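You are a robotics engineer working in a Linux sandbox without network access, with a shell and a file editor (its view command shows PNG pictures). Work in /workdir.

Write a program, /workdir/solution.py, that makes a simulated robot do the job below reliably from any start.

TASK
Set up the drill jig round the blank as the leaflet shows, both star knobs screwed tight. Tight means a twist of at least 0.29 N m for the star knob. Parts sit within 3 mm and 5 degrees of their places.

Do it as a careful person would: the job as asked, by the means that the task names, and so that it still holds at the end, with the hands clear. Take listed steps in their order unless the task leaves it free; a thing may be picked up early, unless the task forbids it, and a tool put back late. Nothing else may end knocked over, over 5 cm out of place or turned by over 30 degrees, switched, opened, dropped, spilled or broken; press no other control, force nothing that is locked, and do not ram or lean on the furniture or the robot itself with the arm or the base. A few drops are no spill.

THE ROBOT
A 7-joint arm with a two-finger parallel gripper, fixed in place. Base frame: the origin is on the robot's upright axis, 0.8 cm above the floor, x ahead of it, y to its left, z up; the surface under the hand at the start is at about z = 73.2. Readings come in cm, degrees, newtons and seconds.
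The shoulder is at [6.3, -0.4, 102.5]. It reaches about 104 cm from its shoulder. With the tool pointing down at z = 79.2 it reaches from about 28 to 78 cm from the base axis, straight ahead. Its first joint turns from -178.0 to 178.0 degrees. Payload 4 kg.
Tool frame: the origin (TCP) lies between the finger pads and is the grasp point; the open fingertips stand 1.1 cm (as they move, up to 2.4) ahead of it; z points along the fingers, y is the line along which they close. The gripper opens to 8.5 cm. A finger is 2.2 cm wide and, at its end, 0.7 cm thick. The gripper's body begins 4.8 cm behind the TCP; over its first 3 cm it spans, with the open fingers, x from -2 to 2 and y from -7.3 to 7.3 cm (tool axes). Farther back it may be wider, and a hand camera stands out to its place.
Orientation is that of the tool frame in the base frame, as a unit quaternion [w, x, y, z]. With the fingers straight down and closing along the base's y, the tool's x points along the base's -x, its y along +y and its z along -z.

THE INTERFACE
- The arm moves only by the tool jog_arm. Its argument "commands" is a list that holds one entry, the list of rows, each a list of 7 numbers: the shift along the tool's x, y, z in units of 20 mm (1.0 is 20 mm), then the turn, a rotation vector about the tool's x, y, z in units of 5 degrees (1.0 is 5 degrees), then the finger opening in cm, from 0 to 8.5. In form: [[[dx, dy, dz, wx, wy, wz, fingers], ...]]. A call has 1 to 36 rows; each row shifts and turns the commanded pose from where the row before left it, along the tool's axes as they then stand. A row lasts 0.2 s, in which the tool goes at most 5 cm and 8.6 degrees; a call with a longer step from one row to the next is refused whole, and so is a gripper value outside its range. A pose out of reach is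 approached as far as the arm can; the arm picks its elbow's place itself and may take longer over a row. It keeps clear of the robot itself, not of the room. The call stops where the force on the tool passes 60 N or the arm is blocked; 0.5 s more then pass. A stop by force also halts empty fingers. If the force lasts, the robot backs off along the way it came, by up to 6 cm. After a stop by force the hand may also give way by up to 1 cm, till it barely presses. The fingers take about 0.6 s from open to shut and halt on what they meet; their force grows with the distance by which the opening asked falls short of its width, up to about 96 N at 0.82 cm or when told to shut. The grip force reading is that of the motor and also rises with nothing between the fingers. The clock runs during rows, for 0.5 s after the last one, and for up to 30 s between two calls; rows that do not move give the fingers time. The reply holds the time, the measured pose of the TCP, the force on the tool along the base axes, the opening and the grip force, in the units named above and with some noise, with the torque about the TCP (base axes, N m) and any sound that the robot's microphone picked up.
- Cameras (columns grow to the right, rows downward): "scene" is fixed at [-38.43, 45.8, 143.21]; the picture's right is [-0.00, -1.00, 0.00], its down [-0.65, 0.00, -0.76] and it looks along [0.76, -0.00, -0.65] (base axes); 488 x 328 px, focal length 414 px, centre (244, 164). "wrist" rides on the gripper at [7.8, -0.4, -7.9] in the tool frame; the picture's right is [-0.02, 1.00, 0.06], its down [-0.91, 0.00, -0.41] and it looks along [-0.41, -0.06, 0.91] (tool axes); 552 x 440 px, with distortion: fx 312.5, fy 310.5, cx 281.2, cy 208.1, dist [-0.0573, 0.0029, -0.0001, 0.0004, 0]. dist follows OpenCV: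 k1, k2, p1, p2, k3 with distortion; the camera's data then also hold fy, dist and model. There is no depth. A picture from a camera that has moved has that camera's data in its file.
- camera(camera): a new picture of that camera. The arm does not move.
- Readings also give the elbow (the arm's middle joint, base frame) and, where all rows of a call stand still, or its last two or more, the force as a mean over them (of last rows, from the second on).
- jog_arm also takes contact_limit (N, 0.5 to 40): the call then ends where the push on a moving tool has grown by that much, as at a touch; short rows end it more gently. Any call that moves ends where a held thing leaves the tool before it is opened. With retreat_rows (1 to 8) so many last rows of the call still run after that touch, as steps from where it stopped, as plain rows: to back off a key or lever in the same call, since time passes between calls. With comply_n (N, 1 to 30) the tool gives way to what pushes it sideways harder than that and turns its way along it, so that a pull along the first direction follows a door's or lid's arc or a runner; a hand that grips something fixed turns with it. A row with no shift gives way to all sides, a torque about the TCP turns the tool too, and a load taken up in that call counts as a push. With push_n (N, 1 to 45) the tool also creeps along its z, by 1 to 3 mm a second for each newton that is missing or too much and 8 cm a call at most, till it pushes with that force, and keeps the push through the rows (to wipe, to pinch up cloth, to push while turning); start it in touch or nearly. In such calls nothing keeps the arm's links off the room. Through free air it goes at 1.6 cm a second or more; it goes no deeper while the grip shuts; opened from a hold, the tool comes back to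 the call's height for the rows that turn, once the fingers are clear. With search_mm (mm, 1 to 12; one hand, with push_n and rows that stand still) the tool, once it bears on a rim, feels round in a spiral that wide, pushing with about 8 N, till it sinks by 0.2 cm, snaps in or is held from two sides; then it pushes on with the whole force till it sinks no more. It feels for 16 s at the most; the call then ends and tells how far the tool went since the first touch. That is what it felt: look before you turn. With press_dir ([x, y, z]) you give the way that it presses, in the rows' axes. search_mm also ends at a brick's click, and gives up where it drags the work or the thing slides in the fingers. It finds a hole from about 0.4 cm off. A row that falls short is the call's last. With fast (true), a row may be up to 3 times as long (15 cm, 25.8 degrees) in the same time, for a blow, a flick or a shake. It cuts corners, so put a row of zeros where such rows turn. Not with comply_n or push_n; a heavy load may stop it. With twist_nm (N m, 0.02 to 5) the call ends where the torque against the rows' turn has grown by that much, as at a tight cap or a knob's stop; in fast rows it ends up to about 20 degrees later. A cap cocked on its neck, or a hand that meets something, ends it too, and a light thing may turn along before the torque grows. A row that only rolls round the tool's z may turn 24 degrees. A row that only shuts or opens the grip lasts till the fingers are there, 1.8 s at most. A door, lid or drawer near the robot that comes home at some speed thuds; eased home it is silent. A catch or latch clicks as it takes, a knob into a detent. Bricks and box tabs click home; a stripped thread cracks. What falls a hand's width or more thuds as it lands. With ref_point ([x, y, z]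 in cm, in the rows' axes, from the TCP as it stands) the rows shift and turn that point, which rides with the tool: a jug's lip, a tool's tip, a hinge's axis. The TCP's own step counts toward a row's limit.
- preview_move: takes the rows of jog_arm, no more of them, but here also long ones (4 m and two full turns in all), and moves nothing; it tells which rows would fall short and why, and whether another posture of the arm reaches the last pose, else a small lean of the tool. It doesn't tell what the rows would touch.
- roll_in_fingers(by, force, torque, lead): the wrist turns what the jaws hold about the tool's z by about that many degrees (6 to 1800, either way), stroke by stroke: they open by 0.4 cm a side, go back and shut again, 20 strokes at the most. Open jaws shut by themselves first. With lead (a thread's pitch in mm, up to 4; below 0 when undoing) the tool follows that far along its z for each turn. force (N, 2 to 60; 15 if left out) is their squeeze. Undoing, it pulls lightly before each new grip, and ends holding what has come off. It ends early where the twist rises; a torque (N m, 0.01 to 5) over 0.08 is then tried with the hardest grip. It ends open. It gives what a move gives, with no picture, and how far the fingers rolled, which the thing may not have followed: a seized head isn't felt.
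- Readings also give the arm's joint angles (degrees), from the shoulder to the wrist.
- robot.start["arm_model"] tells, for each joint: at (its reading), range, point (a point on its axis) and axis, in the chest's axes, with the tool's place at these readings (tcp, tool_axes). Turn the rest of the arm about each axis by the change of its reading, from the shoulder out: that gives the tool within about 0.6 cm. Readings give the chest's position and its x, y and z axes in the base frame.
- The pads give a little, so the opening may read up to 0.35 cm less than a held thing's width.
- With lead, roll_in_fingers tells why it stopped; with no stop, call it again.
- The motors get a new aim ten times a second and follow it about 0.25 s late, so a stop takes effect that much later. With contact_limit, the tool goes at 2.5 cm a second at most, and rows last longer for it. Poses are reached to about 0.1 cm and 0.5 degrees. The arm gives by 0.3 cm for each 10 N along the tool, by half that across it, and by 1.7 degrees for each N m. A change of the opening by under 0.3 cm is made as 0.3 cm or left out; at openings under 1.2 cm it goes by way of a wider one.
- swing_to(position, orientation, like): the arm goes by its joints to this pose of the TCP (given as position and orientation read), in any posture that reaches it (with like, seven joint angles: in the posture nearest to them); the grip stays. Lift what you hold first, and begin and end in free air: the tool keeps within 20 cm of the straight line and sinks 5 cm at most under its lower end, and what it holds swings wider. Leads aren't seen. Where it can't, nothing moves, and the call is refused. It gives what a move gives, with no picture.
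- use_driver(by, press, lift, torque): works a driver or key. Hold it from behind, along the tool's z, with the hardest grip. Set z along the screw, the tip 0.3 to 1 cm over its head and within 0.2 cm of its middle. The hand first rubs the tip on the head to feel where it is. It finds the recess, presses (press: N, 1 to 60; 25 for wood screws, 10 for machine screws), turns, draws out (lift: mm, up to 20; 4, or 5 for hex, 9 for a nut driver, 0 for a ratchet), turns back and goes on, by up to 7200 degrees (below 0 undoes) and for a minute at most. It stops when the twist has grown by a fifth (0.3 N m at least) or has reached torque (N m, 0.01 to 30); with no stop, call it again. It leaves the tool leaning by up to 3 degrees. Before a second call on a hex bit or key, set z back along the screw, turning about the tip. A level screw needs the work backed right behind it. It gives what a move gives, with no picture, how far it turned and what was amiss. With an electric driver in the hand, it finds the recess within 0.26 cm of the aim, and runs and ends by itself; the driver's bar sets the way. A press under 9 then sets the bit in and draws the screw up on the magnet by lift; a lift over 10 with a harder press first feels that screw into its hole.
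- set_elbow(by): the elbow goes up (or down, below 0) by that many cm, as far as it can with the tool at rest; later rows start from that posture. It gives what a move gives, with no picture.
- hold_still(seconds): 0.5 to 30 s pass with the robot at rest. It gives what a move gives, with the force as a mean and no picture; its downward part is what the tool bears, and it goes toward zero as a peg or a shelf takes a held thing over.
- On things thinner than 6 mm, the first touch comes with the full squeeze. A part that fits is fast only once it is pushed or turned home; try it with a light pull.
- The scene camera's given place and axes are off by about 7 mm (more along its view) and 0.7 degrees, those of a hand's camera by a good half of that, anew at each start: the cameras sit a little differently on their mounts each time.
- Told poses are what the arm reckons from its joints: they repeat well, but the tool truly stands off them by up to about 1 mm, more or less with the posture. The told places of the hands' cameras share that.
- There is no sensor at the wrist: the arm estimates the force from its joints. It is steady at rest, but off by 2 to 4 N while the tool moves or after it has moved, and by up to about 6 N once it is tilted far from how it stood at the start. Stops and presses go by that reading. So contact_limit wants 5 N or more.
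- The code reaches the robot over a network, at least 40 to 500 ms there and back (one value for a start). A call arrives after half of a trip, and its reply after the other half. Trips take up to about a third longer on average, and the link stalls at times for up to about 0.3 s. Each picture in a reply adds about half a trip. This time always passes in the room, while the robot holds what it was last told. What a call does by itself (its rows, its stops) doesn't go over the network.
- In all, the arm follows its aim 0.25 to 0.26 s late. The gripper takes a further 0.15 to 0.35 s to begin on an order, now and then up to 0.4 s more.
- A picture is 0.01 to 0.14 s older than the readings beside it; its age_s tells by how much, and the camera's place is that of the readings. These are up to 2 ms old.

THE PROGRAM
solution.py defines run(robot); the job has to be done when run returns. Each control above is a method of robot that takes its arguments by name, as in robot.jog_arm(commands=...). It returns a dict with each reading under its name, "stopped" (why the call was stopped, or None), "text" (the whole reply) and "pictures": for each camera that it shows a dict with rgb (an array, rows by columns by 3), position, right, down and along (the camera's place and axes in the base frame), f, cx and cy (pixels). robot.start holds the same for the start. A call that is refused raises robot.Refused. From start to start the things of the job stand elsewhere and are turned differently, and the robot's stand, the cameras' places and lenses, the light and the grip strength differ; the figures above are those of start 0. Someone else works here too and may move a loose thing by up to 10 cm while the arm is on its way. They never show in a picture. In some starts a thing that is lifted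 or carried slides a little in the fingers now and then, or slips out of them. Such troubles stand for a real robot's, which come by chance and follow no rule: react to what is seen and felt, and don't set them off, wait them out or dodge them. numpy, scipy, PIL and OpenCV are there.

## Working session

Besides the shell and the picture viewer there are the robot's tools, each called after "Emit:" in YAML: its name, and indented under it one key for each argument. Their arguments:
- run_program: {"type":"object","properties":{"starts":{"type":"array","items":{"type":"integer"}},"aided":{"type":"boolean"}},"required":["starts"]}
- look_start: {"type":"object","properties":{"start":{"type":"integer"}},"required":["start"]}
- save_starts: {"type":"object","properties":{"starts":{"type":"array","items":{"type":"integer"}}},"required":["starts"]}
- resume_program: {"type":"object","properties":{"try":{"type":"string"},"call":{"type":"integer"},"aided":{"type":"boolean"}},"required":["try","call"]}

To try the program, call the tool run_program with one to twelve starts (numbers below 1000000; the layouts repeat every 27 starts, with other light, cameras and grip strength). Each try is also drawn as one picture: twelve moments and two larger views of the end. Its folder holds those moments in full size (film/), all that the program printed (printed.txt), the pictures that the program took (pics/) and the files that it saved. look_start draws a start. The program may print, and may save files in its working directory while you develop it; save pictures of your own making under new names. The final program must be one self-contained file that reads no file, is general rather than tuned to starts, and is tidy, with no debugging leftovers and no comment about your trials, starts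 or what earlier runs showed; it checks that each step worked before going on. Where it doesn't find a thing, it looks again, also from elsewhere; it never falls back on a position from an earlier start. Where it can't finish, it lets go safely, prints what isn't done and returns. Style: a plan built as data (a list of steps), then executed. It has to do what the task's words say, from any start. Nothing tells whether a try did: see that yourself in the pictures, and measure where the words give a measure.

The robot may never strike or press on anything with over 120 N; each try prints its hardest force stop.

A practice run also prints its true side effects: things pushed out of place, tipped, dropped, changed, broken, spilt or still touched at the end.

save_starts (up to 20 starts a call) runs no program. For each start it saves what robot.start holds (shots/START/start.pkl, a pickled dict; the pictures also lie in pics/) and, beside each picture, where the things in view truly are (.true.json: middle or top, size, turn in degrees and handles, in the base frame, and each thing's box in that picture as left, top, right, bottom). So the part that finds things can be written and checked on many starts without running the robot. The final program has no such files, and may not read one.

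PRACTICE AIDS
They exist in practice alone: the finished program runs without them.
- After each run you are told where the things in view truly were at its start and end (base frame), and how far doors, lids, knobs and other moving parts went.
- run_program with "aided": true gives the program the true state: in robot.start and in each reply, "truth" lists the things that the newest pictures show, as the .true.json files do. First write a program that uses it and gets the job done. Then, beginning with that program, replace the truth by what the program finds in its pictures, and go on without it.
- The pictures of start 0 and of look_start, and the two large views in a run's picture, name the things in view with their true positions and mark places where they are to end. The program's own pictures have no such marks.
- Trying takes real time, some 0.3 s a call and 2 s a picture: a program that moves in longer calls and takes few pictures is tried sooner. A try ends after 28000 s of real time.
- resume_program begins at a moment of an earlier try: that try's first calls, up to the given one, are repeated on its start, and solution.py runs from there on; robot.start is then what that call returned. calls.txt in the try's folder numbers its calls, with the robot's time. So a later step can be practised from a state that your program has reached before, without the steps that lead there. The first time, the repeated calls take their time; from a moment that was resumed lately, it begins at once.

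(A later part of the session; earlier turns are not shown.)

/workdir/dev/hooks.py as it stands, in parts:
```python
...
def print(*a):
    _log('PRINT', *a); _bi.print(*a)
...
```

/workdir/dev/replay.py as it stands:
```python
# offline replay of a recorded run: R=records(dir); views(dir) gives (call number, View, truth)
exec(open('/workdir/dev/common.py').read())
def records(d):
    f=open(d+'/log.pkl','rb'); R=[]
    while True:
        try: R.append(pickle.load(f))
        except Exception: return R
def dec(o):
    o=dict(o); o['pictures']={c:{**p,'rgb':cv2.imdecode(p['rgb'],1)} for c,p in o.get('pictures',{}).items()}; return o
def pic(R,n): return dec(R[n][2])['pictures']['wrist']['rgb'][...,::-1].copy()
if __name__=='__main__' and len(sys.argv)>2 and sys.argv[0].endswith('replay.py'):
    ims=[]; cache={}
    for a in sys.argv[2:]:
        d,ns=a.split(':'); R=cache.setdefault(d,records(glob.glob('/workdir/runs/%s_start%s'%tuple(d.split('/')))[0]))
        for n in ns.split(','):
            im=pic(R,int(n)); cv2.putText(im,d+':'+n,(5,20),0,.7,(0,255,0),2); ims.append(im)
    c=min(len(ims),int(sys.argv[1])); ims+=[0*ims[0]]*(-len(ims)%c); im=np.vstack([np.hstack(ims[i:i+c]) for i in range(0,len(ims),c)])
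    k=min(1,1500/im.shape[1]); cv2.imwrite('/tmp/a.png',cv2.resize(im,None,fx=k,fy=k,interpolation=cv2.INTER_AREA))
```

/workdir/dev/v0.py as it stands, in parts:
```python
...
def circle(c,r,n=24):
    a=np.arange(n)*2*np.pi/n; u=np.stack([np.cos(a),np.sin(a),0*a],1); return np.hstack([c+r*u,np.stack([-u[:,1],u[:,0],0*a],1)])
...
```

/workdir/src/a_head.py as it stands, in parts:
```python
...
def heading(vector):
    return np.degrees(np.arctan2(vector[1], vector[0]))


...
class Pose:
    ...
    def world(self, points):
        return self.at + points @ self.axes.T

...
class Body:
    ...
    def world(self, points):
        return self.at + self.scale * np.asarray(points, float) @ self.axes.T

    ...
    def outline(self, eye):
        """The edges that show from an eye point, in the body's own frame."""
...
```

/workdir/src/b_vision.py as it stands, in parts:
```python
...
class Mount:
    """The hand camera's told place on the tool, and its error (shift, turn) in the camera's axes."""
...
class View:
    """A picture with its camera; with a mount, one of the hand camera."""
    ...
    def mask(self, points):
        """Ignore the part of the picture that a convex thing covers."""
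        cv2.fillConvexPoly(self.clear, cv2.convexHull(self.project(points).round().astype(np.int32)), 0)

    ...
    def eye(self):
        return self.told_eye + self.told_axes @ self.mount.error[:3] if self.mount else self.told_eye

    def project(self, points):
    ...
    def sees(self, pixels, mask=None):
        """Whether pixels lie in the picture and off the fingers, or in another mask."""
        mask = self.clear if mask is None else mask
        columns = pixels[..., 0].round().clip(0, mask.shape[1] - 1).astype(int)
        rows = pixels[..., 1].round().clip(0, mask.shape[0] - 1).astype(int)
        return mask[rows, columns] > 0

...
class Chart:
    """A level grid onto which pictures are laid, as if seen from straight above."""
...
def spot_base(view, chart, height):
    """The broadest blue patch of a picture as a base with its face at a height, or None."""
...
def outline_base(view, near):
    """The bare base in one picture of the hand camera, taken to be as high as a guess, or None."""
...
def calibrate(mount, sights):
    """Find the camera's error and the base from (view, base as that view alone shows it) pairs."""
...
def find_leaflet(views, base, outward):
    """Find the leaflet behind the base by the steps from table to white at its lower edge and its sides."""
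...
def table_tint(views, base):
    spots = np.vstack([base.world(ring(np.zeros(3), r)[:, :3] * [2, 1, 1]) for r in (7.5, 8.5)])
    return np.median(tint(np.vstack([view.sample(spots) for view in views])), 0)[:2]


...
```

Emit:
run_program:
  starts: [2,3,5,8]
  aided: true

```text
start 2: the program ran to its end; ended at 259 s after 132 calls; force stops 0; side effects: none; picture: runs/010_start2/film.png
truly, at the start (base frame, cm): jig base middle [33.9, 54.3, 78.0], turned -47.0 degrees; locating pin middle [7.6, 76.2, 76.0], turned -172.0 degrees; rest button middle [41.8, 28.6, 75.4], turned -97.0 degrees; locating pin middle [16.1, 77.3, 76.0], turned -96.0 degrees; rest button middle [-4.0, 57.4, 75.4], turned 132.0 degrees; aluminium blank middle [46.5, 36.9, 74.9], turned 157.0 degrees; bush plate middle [21.4, 40.7, 75.9], turned 159.0 degrees; gold drill bush middle [14.7, 58.3, 75.4], turned -42.0 degrees; black drill bush middle [51.1, 43.9, 75.4], turned -33.0 degrees; black drill bush middle [11.5, 61.8, 75.4], turned -8.0 degrees; gold drill bush middle [20.1, 54.3, 75.4], turned -144.0 degrees; spacer middle [30.0, 45.7, 75.8], turned 52.0 degrees; thick washer middle [15.0, 65.8, 75.9], turned 136.0 degrees; spacer middle [35.0, 31.2, 75.8], turned 47.0 degrees; thick washer middle [9.4, 71.5, 75.9], turned -55.0 degrees; star knob middle [46.5, 23.8, 75.9], turned 35.0 degrees
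truly, at the end (base frame, cm): jig base middle [33.9, 54.3, 78.0], turned -48.0 degrees; rest button middle [32.6, 53.1, 76.2], turned -80.0 degrees; locating pin middle [37.8, 50.0, 76.7], turned 170.0 degrees; rest button middle [35.2, 55.5, 76.2], turned 143.0 degrees; aluminium blank middle [46.5, 36.9, 74.9], turned 157.0 degrees; bush plate middle [21.4, 40.7, 75.9], turned 159.0 degrees; gold drill bush middle [14.7, 58.3, 75.4], turned -42.0 degrees; black drill bush middle [51.1, 43.9, 75.4], turned -33.0 degrees; black drill bush middle [11.5, 61.8, 75.4], turned -8.0 degrees; gold drill bush middle [20.1, 54.3, 75.4], turned -144.0 degrees; spacer middle [30.0, 45.7, 75.8], turned 52.0 degrees; thick washer middle [15.0, 65.8, 75.9], turned 136.0 degrees; spacer middle [35.0, 31.2, 75.8], turned 47.0 degrees; star knob middle [46.5, 23.8, 75.9], turned 35.0 degrees; star knob middle [6.9, 61.1, 75.9], turned -4.0 degrees; plate rest middle [22.3, 41.6, 74.8], turned -28.0 degrees
Step 3: the locating pin is not where it was; looking again.
Step 3: no locating pin is in sight; looking again.
Step 3: no locating pin is in sight; looking again.
Step 3: no locating pin is in sight; looking again.
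Stopped: too many surveys. Not done: locating pin, blank, spacer, spacer, bush plate, gold bush, gold bush, black bush, black bush, washer, washer, star knob, star knob.

start 3: the program ran to its end; ended at 200 s after 106 calls; force stops 0; side effects: none; picture: runs/010_start3/film.png
truly, at the start (base frame, cm): jig base middle [33.3, 50.5, 77.5], turned -22.0 degrees; locating pin middle [5.7, 69.6, 75.6], turned 81.0 degrees; rest button middle [4.7, 51.6, 75.1], turned -20.0 degrees; locating pin middle [12.5, 59.3, 75.6], turned 26.0 degrees; rest button middle [4.4, 64.6, 75.1], turned 172.0 degrees; aluminium blank middle [16.7, 69.6, 74.6], turned -54.0 degrees; bush plate middle [25.1, 40.1, 75.7], turned -15.0 degrees; gold drill bush middle [29.5, 64.6, 75.1], turned -137.0 degrees; black drill bush middle [10.2, 62.1, 75.1], turned 76.0 degrees; black drill bush middle [34.0, 32.0, 75.1], turned 159.0 degrees; gold drill bush middle [16.4, 49.7, 75.1], turned 81.0 degrees; spacer middle [42.3, 55.9, 75.4], turned 66.0 degrees; thick washer middle [46.3, 32.8, 75.7], turned 110.0 degrees; spacer middle [18.0, 55.6, 75.4], turned -108.0 degrees; thick washer middle [51.0, 27.1, 75.7], turned -42.0 degrees; star knob middle [34.4, 62.4, 75.5], turned -19.0 degrees
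truly, at the end (base frame, cm): jig base middle [33.3, 50.5, 77.5], turned -22.0 degrees; locating pin middle [5.7, 69.6, 75.6], turned 81.0 degrees; rest button middle [3.9, 54.8, 74.9], turned 13.0 degrees; locating pin middle [12.5, 59.3, 75.6], turned 26.0 degrees; rest button middle [32.7, 49.0, 75.8], turned 172.0 degrees; aluminium blank middle [16.7, 69.6, 74.6], turned -54.0 degrees; bush plate middle [25.1, 40.1, 75.7], turned -15.0 degrees; gold drill bush middle [29.5, 64.6, 75.1], turned -137.0 degrees; black drill bush middle [10.2, 62.1, 75.1], turned 76.0 degrees; black drill bush middle [34.0, 32.0, 75.1], turned 159.0 degrees; gold drill bush middle [16.4, 49.7, 75.1], turned 81.0 degrees; spacer middle [42.3, 55.9, 75.4], turned 66.0 degrees; thick washer middle [46.3, 32.8, 75.7], turned 110.0 degrees; spacer middle [18.0, 55.6, 75.4], turned -108.0 degrees; thick washer middle [51.0, 27.1, 75.7], turned -42.0 degrees; star knob middle [34.4, 62.4, 75.5], turned -19.0 degrees
Step 2: the fingers missed the rest button; looking again.
Step 2: no rest button is in sight; looking again.
Step 2: no rest button is in sight; looking again.
Step 2: no rest button is in sight; looking again.
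Stopped: too many surveys. Not done: rest button, locating pin, locating pin, blank, spacer, spacer, bush plate, gold bush, gold bush, black bush, black bush, washer, washer, star knob, star knob.

start 5: the program ran to its end; ended at 517 s after 260 calls; force stops 2, the hardest at 60 N; side effects: dj bush3 on the floor; picture: runs/010_start5/film.png
truly, at the start (base frame, cm): jig base middle [40.8, 50.1, 77.6], turned -35.0 degrees; locating pin middle [31.8, 64.9, 75.6], turned 142.0 degrees; rest button middle [18.6, 58.7, 75.1], turned 162.0 degrees; locating pin middle [22.3, 60.6, 75.6], turned 135.0 degrees; rest button middle [26.6, 54.9, 75.1], turned 71.0 degrees; aluminium blank middle [22.3, 69.8, 74.6], turned -29.0 degrees; bush plate middle [27.3, 39.1, 75.6], turned 140.0 degrees; gold drill bush middle [36.5, 82.2, 75.1], turned -18.0 degrees; black drill bush middle [18.5, 64.3, 75.1], turned -139.0 degrees; black drill bush middle [60.2, 37.9, 75.1], turned 77.0 degrees; gold drill bush middle [38.6, 42.3, 75.1], turned 89.0 degrees; spacer middle [31.5, 47.6, 75.5], turned -35.0 degrees; thick washer middle [47.3, 35.6, 75.8], turned 145.0 degrees; spacer middle [45.7, 21.3, 75.5], turned -168.0 degrees; thick washer middle [54.7, 32.1, 75.8], turned -35.0 degrees; star knob middle [41.5, 37.5, 75.6], turned -49.0 degrees
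truly, at the end (base frame, cm): jig base middle [40.9, 50.1, 77.6], turned -35.0 degrees; aluminium blank middle [40.9, 50.2, 77.6], turned 145.0 degrees; bush plate middle [40.8, 50.2, 79.3], turned -35.0 degrees; gold drill bush middle [37.3, 52.6, 79.8], turned -9.0 degrees; black drill bush middle [42.0, 49.4, 79.8], turned -70.0 degrees; gold drill bush middle [44.4, 47.8, 79.8], turned 68.0 degrees; thick washer middle [47.3, 35.6, 75.8], turned 145.0 degrees; thick washer middle [54.7, 32.1, 75.8], turned -35.0 degrees; star knob middle [41.5, 37.5, 75.6], turned -49.0 degrees; star knob middle [71.4, 38.7, 75.6], turned -24.0 degrees; washer pegs middle [51.0, 33.8, 74.9], turned -25.0 degrees; drill jig leaflet middle [54.9, 63.4, 86.8], turned -44.0 degrees; plate rest middle [28.6, 41.0, 74.6], turned -52.0 degrees; pin rail middle [12.6, 58.8, 75.8], turned -46.0 degrees
solution.py:1164: RuntimeWarning: invalid value encountered in arccos
  if isinstance(x, Body): return '<%s %s y%.1f t%.1f m%.2f>' % (x.kind.name, x.at, x.yaw, np.degrees(np.arccos(min(1, x.axes[2, 2]))), x.match)
Step 7: the black bush left the fingers; looking again.
Step 7: no black bush is in sight; looking again.
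Step 7: no black bush is in sight; looking again.
Step 7: no black bush is in sight; looking again.
Stopped: too many surveys. Not done: black bush, washer, washer, star knob, star knob.

start 8: the program ran to its end; ended at 283 s after 137 calls; force stops 0; side effects: none; picture: runs/010_start8/film.png
truly, at the start (base frame, cm): jig base middle [47.1, 42.1, 78.4], turned -38.0 degrees; locating pin middle [23.6, 37.3, 76.2], turned 53.0 degrees; rest button middle [32.5, 67.6, 75.7], turned 143.0 degrees; locating pin middle [45.3, 29.6, 76.2], turned -134.0 degrees; rest button middle [20.6, 42.0, 75.7], turned 161.0 degrees; aluminium blank middle [29.3, 56.9, 75.1], turned -57.0 degrees; bush plate middle [35.4, 30.9, 76.1], turned 119.0 degrees; gold drill bush middle [56.4, 29.7, 75.7], turned 85.0 degrees; black drill bush middle [48.4, 51.1, 75.7], turned -148.0 degrees; black drill bush middle [23.3, 53.7, 75.7], turned 133.0 degrees; gold drill bush middle [28.8, 47.1, 75.7], turned -132.0 degrees; spacer middle [51.9, 14.0, 76.1], turned 27.0 degrees; thick washer middle [55.7, 20.0, 76.3], turned -61.0 degrees; spacer middle [48.4, 23.8, 76.1], turned -138.0 degrees; thick washer middle [59.3, 13.1, 76.3], turned 142.0 degrees; star knob middle [42.9, 69.7, 76.2], turned -129.0 degrees
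truly, at the end (base frame, cm): jig base middle [47.1, 42.1, 78.4], turned -38.0 degrees; locating pin middle [39.9, 44.4, 77.4], turned -178.0 degrees; rest button middle [48.2, 43.5, 76.4], turned 153.0 degrees; locating pin middle [51.8, 38.3, 77.0], turned 165.0 degrees; rest button middle [46.0, 40.7, 76.4], turned 159.0 degrees; aluminium blank middle [29.3, 56.9, 75.1], turned -57.0 degrees; bush plate middle [35.4, 30.9, 76.1], turned 119.0 degrees; gold drill bush middle [56.4, 29.7, 75.7], turned 85.0 degrees; black drill bush middle [48.4, 51.1, 75.7], turned -148.0 degrees; black drill bush middle [23.3, 53.7, 75.7], turned 133.0 degrees; gold drill bush middle [28.8, 47.1, 75.7], turned -132.0 degrees; spacer middle [51.9, 14.0, 76.1], turned 27.0 degrees; thick washer middle [55.7, 20.0, 76.3], turned -61.0 degrees; spacer middle [48.4, 23.8, 76.1], turned -138.0 degrees; thick washer middle [59.3, 13.1, 76.3], turned 142.0 degrees; star knob middle [42.9, 69.7, 76.2], turned -129.0 degrees
Step 3: the locating pin left the fingers; looking again.
Step 3: no locating pin is in sight; looking again.
Step 3: no locating pin is in sight; looking again.
Step 3: no locating pin is in sight; looking again.
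Stopped: too many surveys. Not done: locating pin, blank, spacer, spacer, bush plate, gold bush, gold bush, black bush, black bush, washer, washer, star knob, star knob.
```

```bash
cd /workdir && cat > dev/around.sh <<'EOF'
#!/bin/bash
# around.sh run start lines [nth PRINT]
f=/workdir/runs/$1_start$2/log.txt; n=$(grep -n PRINT $f | sed -n "${4:-1}p" | cut -d: -f1)
head -$n $f | tail -$3 | /workdir/dev/short.sh
EOF
cat > dev/short.sh <<'EOF'
#!/bin/bash
sed -E "s/ M\[[^]]*\]//; s/jog_ //; s/; the commanded.*//; s/'//g; s/contact_limit: /cl/; s/ +/ /g; s/\. / /g; s/\.\]/]/g; s/\[ /[/g; s/ \]/]/g; s/(refind|close_on|aligned) <[^>]*>/\1/; s/view => (None )?//; s/TRUE [a-z ]* err/ERR/; s/(rest|locating|jig|star) //g" | cut -c1-170
EOF
chmod +x dev/*.sh; for s in 2 3; do echo == $s; dev/around.sh 010 $s $((s==2?32:9)); done; echo == 5; dev/around.sh 010 5 14; echo == 8;  dev/around.sh 010 8 22
```

```text
== 2
 proud #1:button => -0.03 ERR [-0.02 -0.15 -0.16] tilt 0 yaw 144.0
attempt #2:pin
pick <pin [16.12 77.24 74.11] y52.6 t0.0 m0.76> #2:pin
 58 t113 n13 g4.2 -> <[16.06 77.08 82.58] [76.73 11.79 0.47]> F[-1 3 1] op4.13/0 
 59 pic 22
 refind <pin [16.1 77.22 74.11] y0.0 t0.0 m0.91> ERR [-0 -0.08 -0.09] tilt 0 yaw -96.0
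 60 t114 n2 g3.2 -> <[16.03 77.06 80.15] [76.87 12.03 -0.17]> F[-2 1 2] op3.20/0 
 61 t116 n6 g3.2 {cl12} -> <[16.15 77.17 77.98] [76.29 12.03 -0.11]> F[-1 2 3] op3.20/0 
 62 t118 n1 g0.0 -> <[16.11 77.17 78.05] [76.28 11.95 -0.04]> F[-1 2 3] op1.87/50 
 close_on => None <pin [-0.77 -0 3.87] y24.1 t168.1 m0.91>
 63 t119 n4 g0.0 -> <[16.1 77.16 80.53] [76.28 11.95 -0.04]> F[0 -0 -0] op1.87/50 
insert #2:pin
 64 t124 n18 g0.0 -> <[37.81 49.99 81.06] [-17.35 12.19 0]> F[-1 0 -1] op1.87/50 
 65 pic 23
 see_held <pin [-0.72 -0.01 3.87] y24.1 t168.1 m0.87><pin [37.92 49.97 77.13] y-41.0 t0.2 m0.87>ERR [0.02 -0.03 -0.07] tilt 0 yaw 170.0
 track_<base [33.88 54.32 74.12] y132.6 t0.0 m1.00> ERR [-0.02 0.02 -0.08] tilt 0 yaw -47.0
 aligned => <[37.72 50.05 78.77] [-17.35 12.19 0]> 
 66 t125 n1 g0.0 -> <[37.66 50.08 80.49] [-17.35 12.19 0]> F[-1 -0 0] op1.87/50 
 67 t129 n15 g0.0 {cl8} -> <[37.79 50.08 79.52] [-17.35 12.19 0]> F[0 1 2] op1.87/50 as was asked
 68 t138 n4 g0.0 {push_n: 10, search_mm: 3} -> <[37.68 49.74 79.42] [-17.77 11.98 2.93]> F[0 1 0] op1.87/50 ank and bears again, or is held from two sides
 69 t141 n10 g0.0 {push_n: 42} -> <[37.71 49.84 78.79] [-17.8 12.21 2.97]> F[-7 -11 41] op1.87/50 
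 70 t143 n1 g3.0 -> <[37.73 49.85 78.77] [-17.62 12.03 2.57]> F[0 -1 -0] op3.00/0 
 71 t144 n3 g3.0 -> <[37.67 49.73 80.26] [-17.77 12.11 2.83]> F[-0 -0 0] op3.00/0 
 72 pic 24
 track_<base [33.82 54.22 74.13] y132.4 t0.0 m0.75> ERR [-0.08 -0.08 -0.07] tilt 0 yaw -48.0
 proud #2:pin => 0.03 ERR [-0.06 -0.09 -0.16] tilt 0 yaw 170.0
attempt #3:pin
pick <pin [7.57 76.13 74.11] y52.6 t0.0 m0.84> #3:pin
 73 t149 n19 g4.2 -> <[7.57 76.06 82.46] [88.61 7.94 0.1]> F[-1 1 0] op4.21/0 
 74 pic 25
 refind 
PRINT Step 3: the pin is not where it was; looking again.
== 3
attempt #0:button
pick <button [4.44 51.58 74.08] y50.7 t0.0 m0.96> #0:button
 30 t60 n13 g4.0 -> <[4.42 51.57 82.34] [92.75 -0.08 -0.08]> F[0 1 1] op4.03/0 
 31 pic 16
 refind <button [4.56 51.61 74.08] y50.7 t0.0 m0.94> ERR [-0.14 0.01 0.08] tilt 0 yaw -20.0
 32 t62 n2 g3.0 -> <[4.55 51.64 80.15] [92.75 -0 -0.16]> F[1 -0 1] op3.00/0 
 33 t64 n6 g3.0 {cl12} -> <[4.59 51.56 77.78] [92.75 -0.08 -0.08]> F[1 1 1] op3.00/0 
 34 t65 n1 g0.0 -> <[4.6 51.55 77.77] [92.84 0.09 0.4]> F[1 1 1] op0.00/44 
PRINT Step 2: the fingers missed the button; looking again.
== 5
 proud #10:black bush => -0.10 ERR [0.07 -0.07 -0] tilt 0 yaw -70.0
attempt #11:black bush
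pick <black bush [60.19 37.97 73.96] y46.4 t0.0 m0.93> #11:black bush
 196 t412 n18 g4.7 -> <[60.13 37.93 82.21] [34.44 0.1 0.33]> F[0 -0 -1] op4.69/0 
 197 pic 51
 refind <black bush [60.19 37.93 73.96] y46.4 t0.0 m0.72> ERR [-0.01 0.03 -0.04] tilt 0 yaw 77.0
 198 t414 n2 g3.7 -> <[60.2 37.97 80.13] [34.55 -0.14 -0.08]> F[-0 -1 0] op3.67/0 
 199 t416 n6 g3.7 {cl12} -> <[60.25 37.95 77.91] [33.97 -0.03 -0.11]> F[-0 -1 -0] op3.67/0 
 200 t418 n1 g0.0 -> <[60.25 37.94 77.93] [33.97 -0.03 -0.11]> F[-0 -1 0] op2.42/57 
 close_on => None <black bush [-0.05 -0 3.97] y-12.4 t180.0 m0.72>
 201 t420 n4 g0.0 -> <[60.18 37.9 80.41] [33.97 -0.03 -0.11]> F[0 -1 -1] op2.42/57 
insert #11:black bush
 202 t422 n19 g0.0 -> <[58.34 39.04 89.96] [44.2 0.21 -0.09]> F[-1 -0 -0] op0.00/46 stopped in row 5: the held thing left the tool
PRINT Step 7: the black bush left the fingers; looking again.
== 8
 66 t128 n1 g0.0 -> <[51.75 38.37 80.87] [-23.07 0.16 -0.2]> F[2 1 -1] op1.92/87 
 67 t131 n15 g0.0 {cl8} -> <[51.86 38.35 80] [-23.07 0.16 -0.2]> F[1 1 -2] op1.92/87 as was asked
 68 t142 n4 g0.0 {push_n: 10, search_mm: 3} -> <[51.7 38.16 79.74] [-23.33 0.52 2.57]> F[1 1 1] op1.92/87 ank and bears again, or is held from two sides
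 69 t144 n10 g0.0 {push_n: 42} -> <[51.77 38.21 79.1] [-23.21 0.37 2.77]> F[-11 -8 42] op1.92/86 
 70 t146 n1 g3.0 -> <[51.76 38.22 79.1] [-23.33 0.52 2.57]> F[-0 0 1] op3.04/0 
 71 t148 n3 g3.0 -> <[51.71 38.15 80.44] [-23.33 0.52 2.57]> F[1 1 -1] op3.04/0 
 72 pic 24
 track_<base [46.99 42.1 74.49] y141.8 t0.0 m0.81> ERR [-0.11 -0 -0.01] tilt 0 yaw -38.0
 proud #2:pin => -0.06 ERR [-0.07 0.07 -0.02] tilt 2 yaw 165.0
attempt #3:pin
pick <pin [23.56 37.24 74.43] y42.6 t0.0 m0.85> #3:pin
 73 t153 n21 g4.2 -> <[23.52 37.15 82.93] [102.66 -0.07 0.09]> F[-0 2 -1] op4.24/0 
 74 pic 25
 refind <pin [23.56 37.25 74.43] y42.6 t0.0 m0.60> ERR [-0.04 -0.05 -0.07] tilt 0 yaw 53.0
 75 t155 n2 g3.2 -> <[23.65 37.35 80.55] [102.59 -0.07 0.09]> F[1 1 -1] op3.24/0 
 76 t157 n6 g3.2 {cl12} -> <[23.51 37.23 78.38] [102.59 -0.07 0.09]> F[0 2 -1] op3.24/0 
 77 t158 n1 g0.0 -> <[23.52 37.27 78.4] [102.66 0.47 -0.21]> F[1 2 0] op1.92/87 
 close_on => None <pin [-0.06 -0 3.97] y60.0 t179.5 m0.60>
 78 t160 n4 g0.0 -> <[23.5 37.27 80.96] [102.66 0.3 -0.2]> F[1 2 -2] op1.92/87 
insert #3:pin
 79 t165 n22 g0.0 -> <[42.29 45.85 83.69] [-23.07 0.38 -0.16]> F[1 1 -0] op0.00/61 topped in row 22: the held thing left the tool
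PRINT Step 3: the pin left the fingers; looking again.
```

```bash
cd /workdir && python3 dev/replay.py 3 010/2:74 010/3:31 && cp /tmp/a.png /tmp/b.png && cat > dev/tr.py <<'EOF'
# tr.py run/start name : the true track of things of a name
exec(open('/workdir/dev/replay.py').read())
R=records('/workdir/runs/%s_start%s'%tuple(sys.argv[1].split('/'))); seen=set()
for i,(n,k,o) in enumerate(R):
    for t in o.get('truth') or []:
        key=(t['name'],tuple(np.round(np.array(t['centre'])*2)),round((t.get('tilt') or 0)/5))
        if sys.argv[2] in t['name'] and key not in seen: seen.add(key); print(i,t['name'],t['centre'],t.get('yaw'),t.get('tilt'),t['foot_top_z'])
EOF
python3 dev/tr.py 010/2 'g pin'; python3 dev/tr.py 010/3 button; python3 dev/tr.py 010/8 'g pin'; grep -n "proud\|see_held\|search\|force on the tool passed\|60" runs/010_start5/log.txt | grep -v "^[0-9]*: *<" | grep "proud\|see_held\|search\|passed" | dev/short.sh | sed -E 's/see_held <([a-z ]*) (\[[^]]*\])[^>]*><[^>]* (t[0-9.]* m[0-9.]*)>/held \1 \2 \3 /' | cut -c1-150
```

```text
0 locating pin [7.6, 76.2, 76.0] -172.0 0 [74.2, 77.7]
0 locating pin [16.1, 77.3, 76.0] -96.0 0 [74.2, 77.7]
63 locating pin [16.1, 77.3, 78.4] -96.0 0 [76.7, 80.1]
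64 locating pin [37.9, 50.0, 78.9] 170.0 0 [77.2, 80.6]
66 locating pin [37.8, 50.1, 78.4] 170.0 0 [76.6, 80.1]
67 locating pin [37.9, 50.1, 77.4] 170.0 0 [75.6, 79.1]
68 locating pin [37.8, 49.9, 77.3] 170.0 3 [75.5, 79.0]
69 locating pin [37.8, 50.0, 76.7] 170.0 1 [75.0, 78.4]
73 locating pin [3.9, 72.1, 75.2] 137.0 90 [73.9, 76.5]
0 rest button [4.7, 51.6, 75.1] -20.0 0 [74.0, 76.2]
0 rest button [4.4, 64.6, 75.1] 172.0 0 [74.0, 76.2]
32 rest button [3.9, 54.8, 74.9] 13.0 90 [73.7, 76.0]
58 rest button [4.4, 64.6, 77.6] 172.0 0 [76.5, 78.8]
59 rest button [32.6, 48.9, 78.0] 172.0 0 [76.9, 79.1]
61 rest button [32.7, 49.1, 77.4] 172.0 0 [76.2, 78.5]
62 rest button [32.7, 49.0, 75.8] 172.0 0 [74.7, 76.9]
0 locating pin [23.6, 37.3, 76.2] 53.0 0 [74.5, 78.0]
0 locating pin [45.3, 29.6, 76.2] -134.0 0 [74.5, 78.0]
63 locating pin [45.3, 29.7, 78.8] -134.0 0 [77.0, 80.5]
64 locating pin [51.7, 38.3, 79.2] 166.0 0 [77.5, 81.0]
65 locating pin [51.7, 38.2, 79.3] 166.0 0 [77.5, 81.0]
67 locating pin [51.8, 38.4, 77.9] 166.0 0 [76.1, 79.6]
68 locating pin [51.7, 38.3, 77.6] 166.0 3 [75.8, 79.5]
69 locating pin [51.8, 38.3, 77.0] 166.0 2 [75.2, 78.8]
78 locating pin [23.5, 37.3, 78.8] 53.0 0 [77.0, 80.6]
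79 locating pin [41.1, 44.4, 77.4] -178.0 90 [76.3, 78.4]
80 locating pin [39.9, 44.4, 77.4] -178.0 90 [76.3, 78.4]
61: held button [0.04 -0 3.78] t0.3 m0.62 ERR [-0.03 0 0.07] tilt 0 yaw 110.0
71: proud #0:button => 0.08 ERR [-0.03 -0.01 -0.04] tilt 0 yaw 110.0
85: held button [-0.14 -0.01 3.97] t0.3 m0.66 ERR [-0.08 -0.03 -0] tilt 0 yaw 147.0
95: proud #1:button => 0.07 ERR [-0.01 0.02 -0.04] tilt 0 yaw 147.0
109: held pin [-0.15 0 3.89] t0.2 m0.68 ERR [0.06 0.09 -0.03] tilt 0 yaw 3.0
119: proud #2:pin => -0.11 ERR [0.01 0.08 -0.04] tilt 0 yaw 4.0
133: held pin [-0.04 -0 3.87] t0.2 m0.79 ERR [0.14 0.03 0.13] tilt 1 yaw -171.0
143: proud #3:pin => -0.07 ERR [0.02 0.03 -0.04] tilt 0 yaw -171.0
157: held blank [-0.05 -0 2.25] t0.4 m1.00 ERR [0.03 0.04 0.02] tilt 0 yaw 146.0
167: proud #4:blank => 0.01 ERR [-0.07 0.03 -0.02] tilt 0 yaw 145.0
181: held spacer [-0.01 -0 3.86] t0.1 m0.72 ERR [-0.01 0 -0.02] tilt 0 yaw -122.0
191: proud #5:spacer => 0.02 ERR [-0.04 0.05 -0.03] tilt 0 yaw -122.0
205: held spacer [-0.05 0 3.8] t0.2 m0.71 ERR [-0.01 0.12 0.23] tilt 0 yaw -51.0
215: proud #6:spacer => 0.02 ERR [-0 0.01 -0.03] tilt 0 yaw -51.0
229: held bush plate [0.01 -0 2.49] t0.2 m0.97 ERR [0.1 0.01 0.06] tilt 0 yaw -34.0
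239: proud #7:bush plate => -0.01 ERR [-0.07 0.02 -0] tilt 0 yaw -35.0
253: held gold bush [-0.03 -0.02 3.88] t0.1 m0.70 ERR [-0.04 0.01 0.04] tilt 0 yaw 68.0
263: proud #8:gold bush => -0.09 ERR [-0.02 -0.07 -0] tilt 0 yaw 68.0
277: held gold bush [-1.57 0.02 3.45] t0.1 m0.58 ERR [-0.08 -0.01 -0.01] tilt 1 yaw 22.0
295: held gold bush [-0.11 -0.01 3.89] t0.3 m0.71 ERR [0.05 -0.01 -0.02] tilt 0 yaw -9.0
305: proud #9:gold bush => -0.05 ERR [-0.05 -0.04 -0] tilt 0 yaw -9.0
319: held black bush [-0.07 -0.01 3.96] t0.2 m0.62 ERR [0.1 -0.05 -0.03] tilt 0 yaw -70.0
329: proud #10:black bush => -0.10 ERR [0.07 -0.07 -0] tilt 0 yaw -70.0
```

View /tmp/b.png

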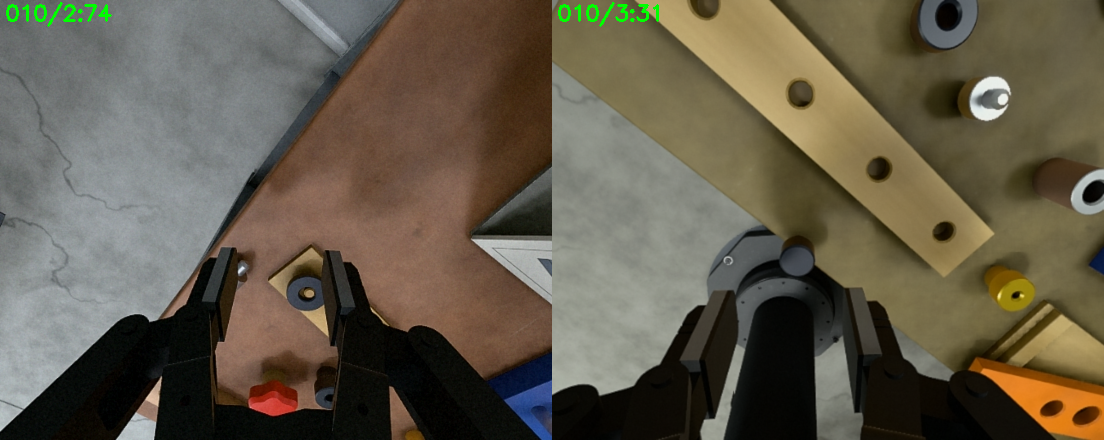

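```bash
cd /workdir
cat >> dev/replay.py <<'EOF'
def load(run):
    """mount, base, leaflet, {call: View}, {call: truth} of a recorded run"""
    R=records('/workdir/runs/%s_start%s'%tuple(run.split('/'))); st=dec(R[0][2]); m=Mount(st,st['pictures']['wrist']); P={}; T={}
    for i,(n,k,o) in enumerate(R):
        op=o.get('opening',None) if 'opening' in o else op
        if n=='camera' and k['camera']=='wrist': P[i]=(dec(o)['pictures']['wrist'],op); T[i]=o.get('truth')
    b=spot_base(View(st['pictures']['scene']),Chart([6,0],np.eye(3),100,100,.3),75.8); ks=list(P)
    V=[View(P[i][0],m,P[i][1]) for i in ks[:6]]
    base=calibrate(m,[s for s in [(v,outline_base(v,b.top)) for v in V] if s[1]])
    lf=find_leaflet(V,base,heading(base.at-[6,0,0]))
    class Lazy(dict):
        def __missing__(s,i): v=View(P[i][0],m,P[i][1]); v.mask(lf.points); v.rgb=P[i][0]['rgb']; return v
    return m,base,lf,table_tint(V,base),ks,Lazy(),T,R
def crop(v,c,size=48,out=140,bodies=()):
    p=v.project(np.array(c)); im=cv2.resize(cv2.getRectSubPix(v.rgb,(size,size),tuple(map(float,p))),(out,out),interpolation=cv2.INTER_CUBIC)[...,::-1].copy()
    for b,col in zip(bodies,((0,255,0),(255,0,255),(255,255,0))):
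        for q in v.project(b.world(b.outline(v.eye)[:,:3])): cv2.circle(im,tuple(((q-p)*out/size+out/2).round().astype(int).tolist()),1,col,-1)
    return im
def sheet(rows):
    w=max(len(r) for r in rows); z=0*[r for r in rows if r][0][0]
    cv2.imwrite('/tmp/a.png',np.vstack([np.hstack(r+[z]*(w-len(r))) for r in rows]))
EOF
cat > dev/t18.py <<'EOF'
exec(open('/workdir/dev/replay.py').read())
rows=[]
for run,c,first in (('010/2',[3.9,72.1,75.2],75),('010/3',[3.9,54.8,74.9],35),('010/8',[39.9,44.4,77.4],80)):
    m,base,lf,tt,ks,V,T,R=load(run)
    rows.append([crop(V[i],c,60,200) for i in [k for k in ks if k>first][:8] if V[i].sees(V[i].project(np.array(c)))])
sheet(rows)
EOF
python3 dev/t18.py; grep -n "60 N\|passed\|stopped" runs/010_start5/log.txt | head -5 | dev/short.sh; sed -n '160,165p;184,189p;232,237p' runs/010_start5/log.txt | dev/short.sh; python3 dev/tr.py 010/5 'black' | tail -4
```

```text
114: 68 t144 n10 g0.0 {push_n: 42} -> <[45.69 46.92 78.22] [-19.58 0.02 -0.11]> F[-1 -5 3] op1.78/57 at 60 N (the readings are from after the stop)
138: 82 t172 n10 g0.0 {push_n: 42} -> <[36.22 53.41 78.23] [130.46 -0.05 0.1]> F[-0 -3 5] op1.78/57 at 60 N (the readings are from after the stop)
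341: 202 t422 n19 g0.0 -> <[58.34 39.04 89.96] [44.2 0.21 -0.09]> F[-1 -0 -0] op0.00/46 stopped in row 5: the held thing left the tool
 94 t197 n1 g0.0 -> <[40.97 50.09 80.73] [-34.8 -0.12 -0.4]> F[0 0 -2] op5.49/56 
 95 t200 n13 g0.0 {cl8} -> <[40.93 50.13 79.31] [-34.8 -0 0]> F[0 -1 -3] op5.49/56 
 96 t203 n10 g0.0 {push_n: 18} -> <[40.99 50.16 79.24] [-34.91 0.04 0.25]> F[-4 -5 16] op5.49/56 
 97 t205 n1 g6.6 -> <[41.01 50.17 79.21] [-34.91 -0.03 0.11]> F[0 -1 0] op6.61/0 
 98 t207 n3 g6.6 -> <[40.96 50.06 81.96] [-34.8 -0.03 0.11]> F[1 -1 -0] op6.61/0 
 99 pic 30
 108 t225 n1 g0.0 -> <[48.41 44.98 85.8] [-34.44 -0.25 0.04]> F[0 -1 -2] op2.20/57 
 109 t229 n16 g0.0 {cl8} -> <[48.41 45.01 83.98] [-34.44 -0.11 -0.03]> F[-0 -0 -1] op2.20/57 
 110 t234 n19 g0.0 {push_n: 18} -> <[48.41 45.03 79.63] [-34.44 -0.14 0.08]> F[-5 -7 18] op2.20/56 
 111 t236 n1 g3.3 -> <[48.41 45.04 79.62] [-34.44 -0.11 -0.03]> F[-0 -2 1] op3.29/0 
 112 t238 n6 g3.3 -> <[48.39 44.98 86.01] [-34.44 -0.14 0.08]> F[-0 -0 -1] op3.29/0 
 113 pic 33
 136 t290 n1 g0.0 -> <[40.89 50.25 84.29] [-35.17 -0.29 -0.21]> F[0 -1 -6] op4.03/56 
 137 t293 n14 g0.0 {cl8} -> <[40.89 50.16 82.6] [-34.8 -0.36 0.01]> F[0 -0 -6] op4.03/57 
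 138 t297 n13 g0.0 {push_n: 18} -> <[40.89 50.18 81.3] [-34.66 -0.29 0.15]> F[-3 -6 12] op4.03/57 
 139 t299 n1 g5.1 -> <[40.9 50.2 81.33] [-34.66 -0.29 0.15]> F[-1 -1 -1] op5.11/0 
 140 t300 n4 g5.1 -> <[40.85 50.22 84.69] [-34.66 -0.29 0.15]> F[1 -1 -0] op5.11/0 
 141 pic 39
191 black drill bush [41.9, 49.3, 79.8] -70.0 0 [78.7, 81.0]
201 black drill bush [60.2, 37.9, 77.6] 77.0 0 [76.5, 78.8]
202 black drill bush [55.5, 20.2, 75.2] 75.0 90 [74.0, 76.4]
203 black drill bush [39.0, -40.4, 2.0] -82.0 141 [0.1, 3.9]
```

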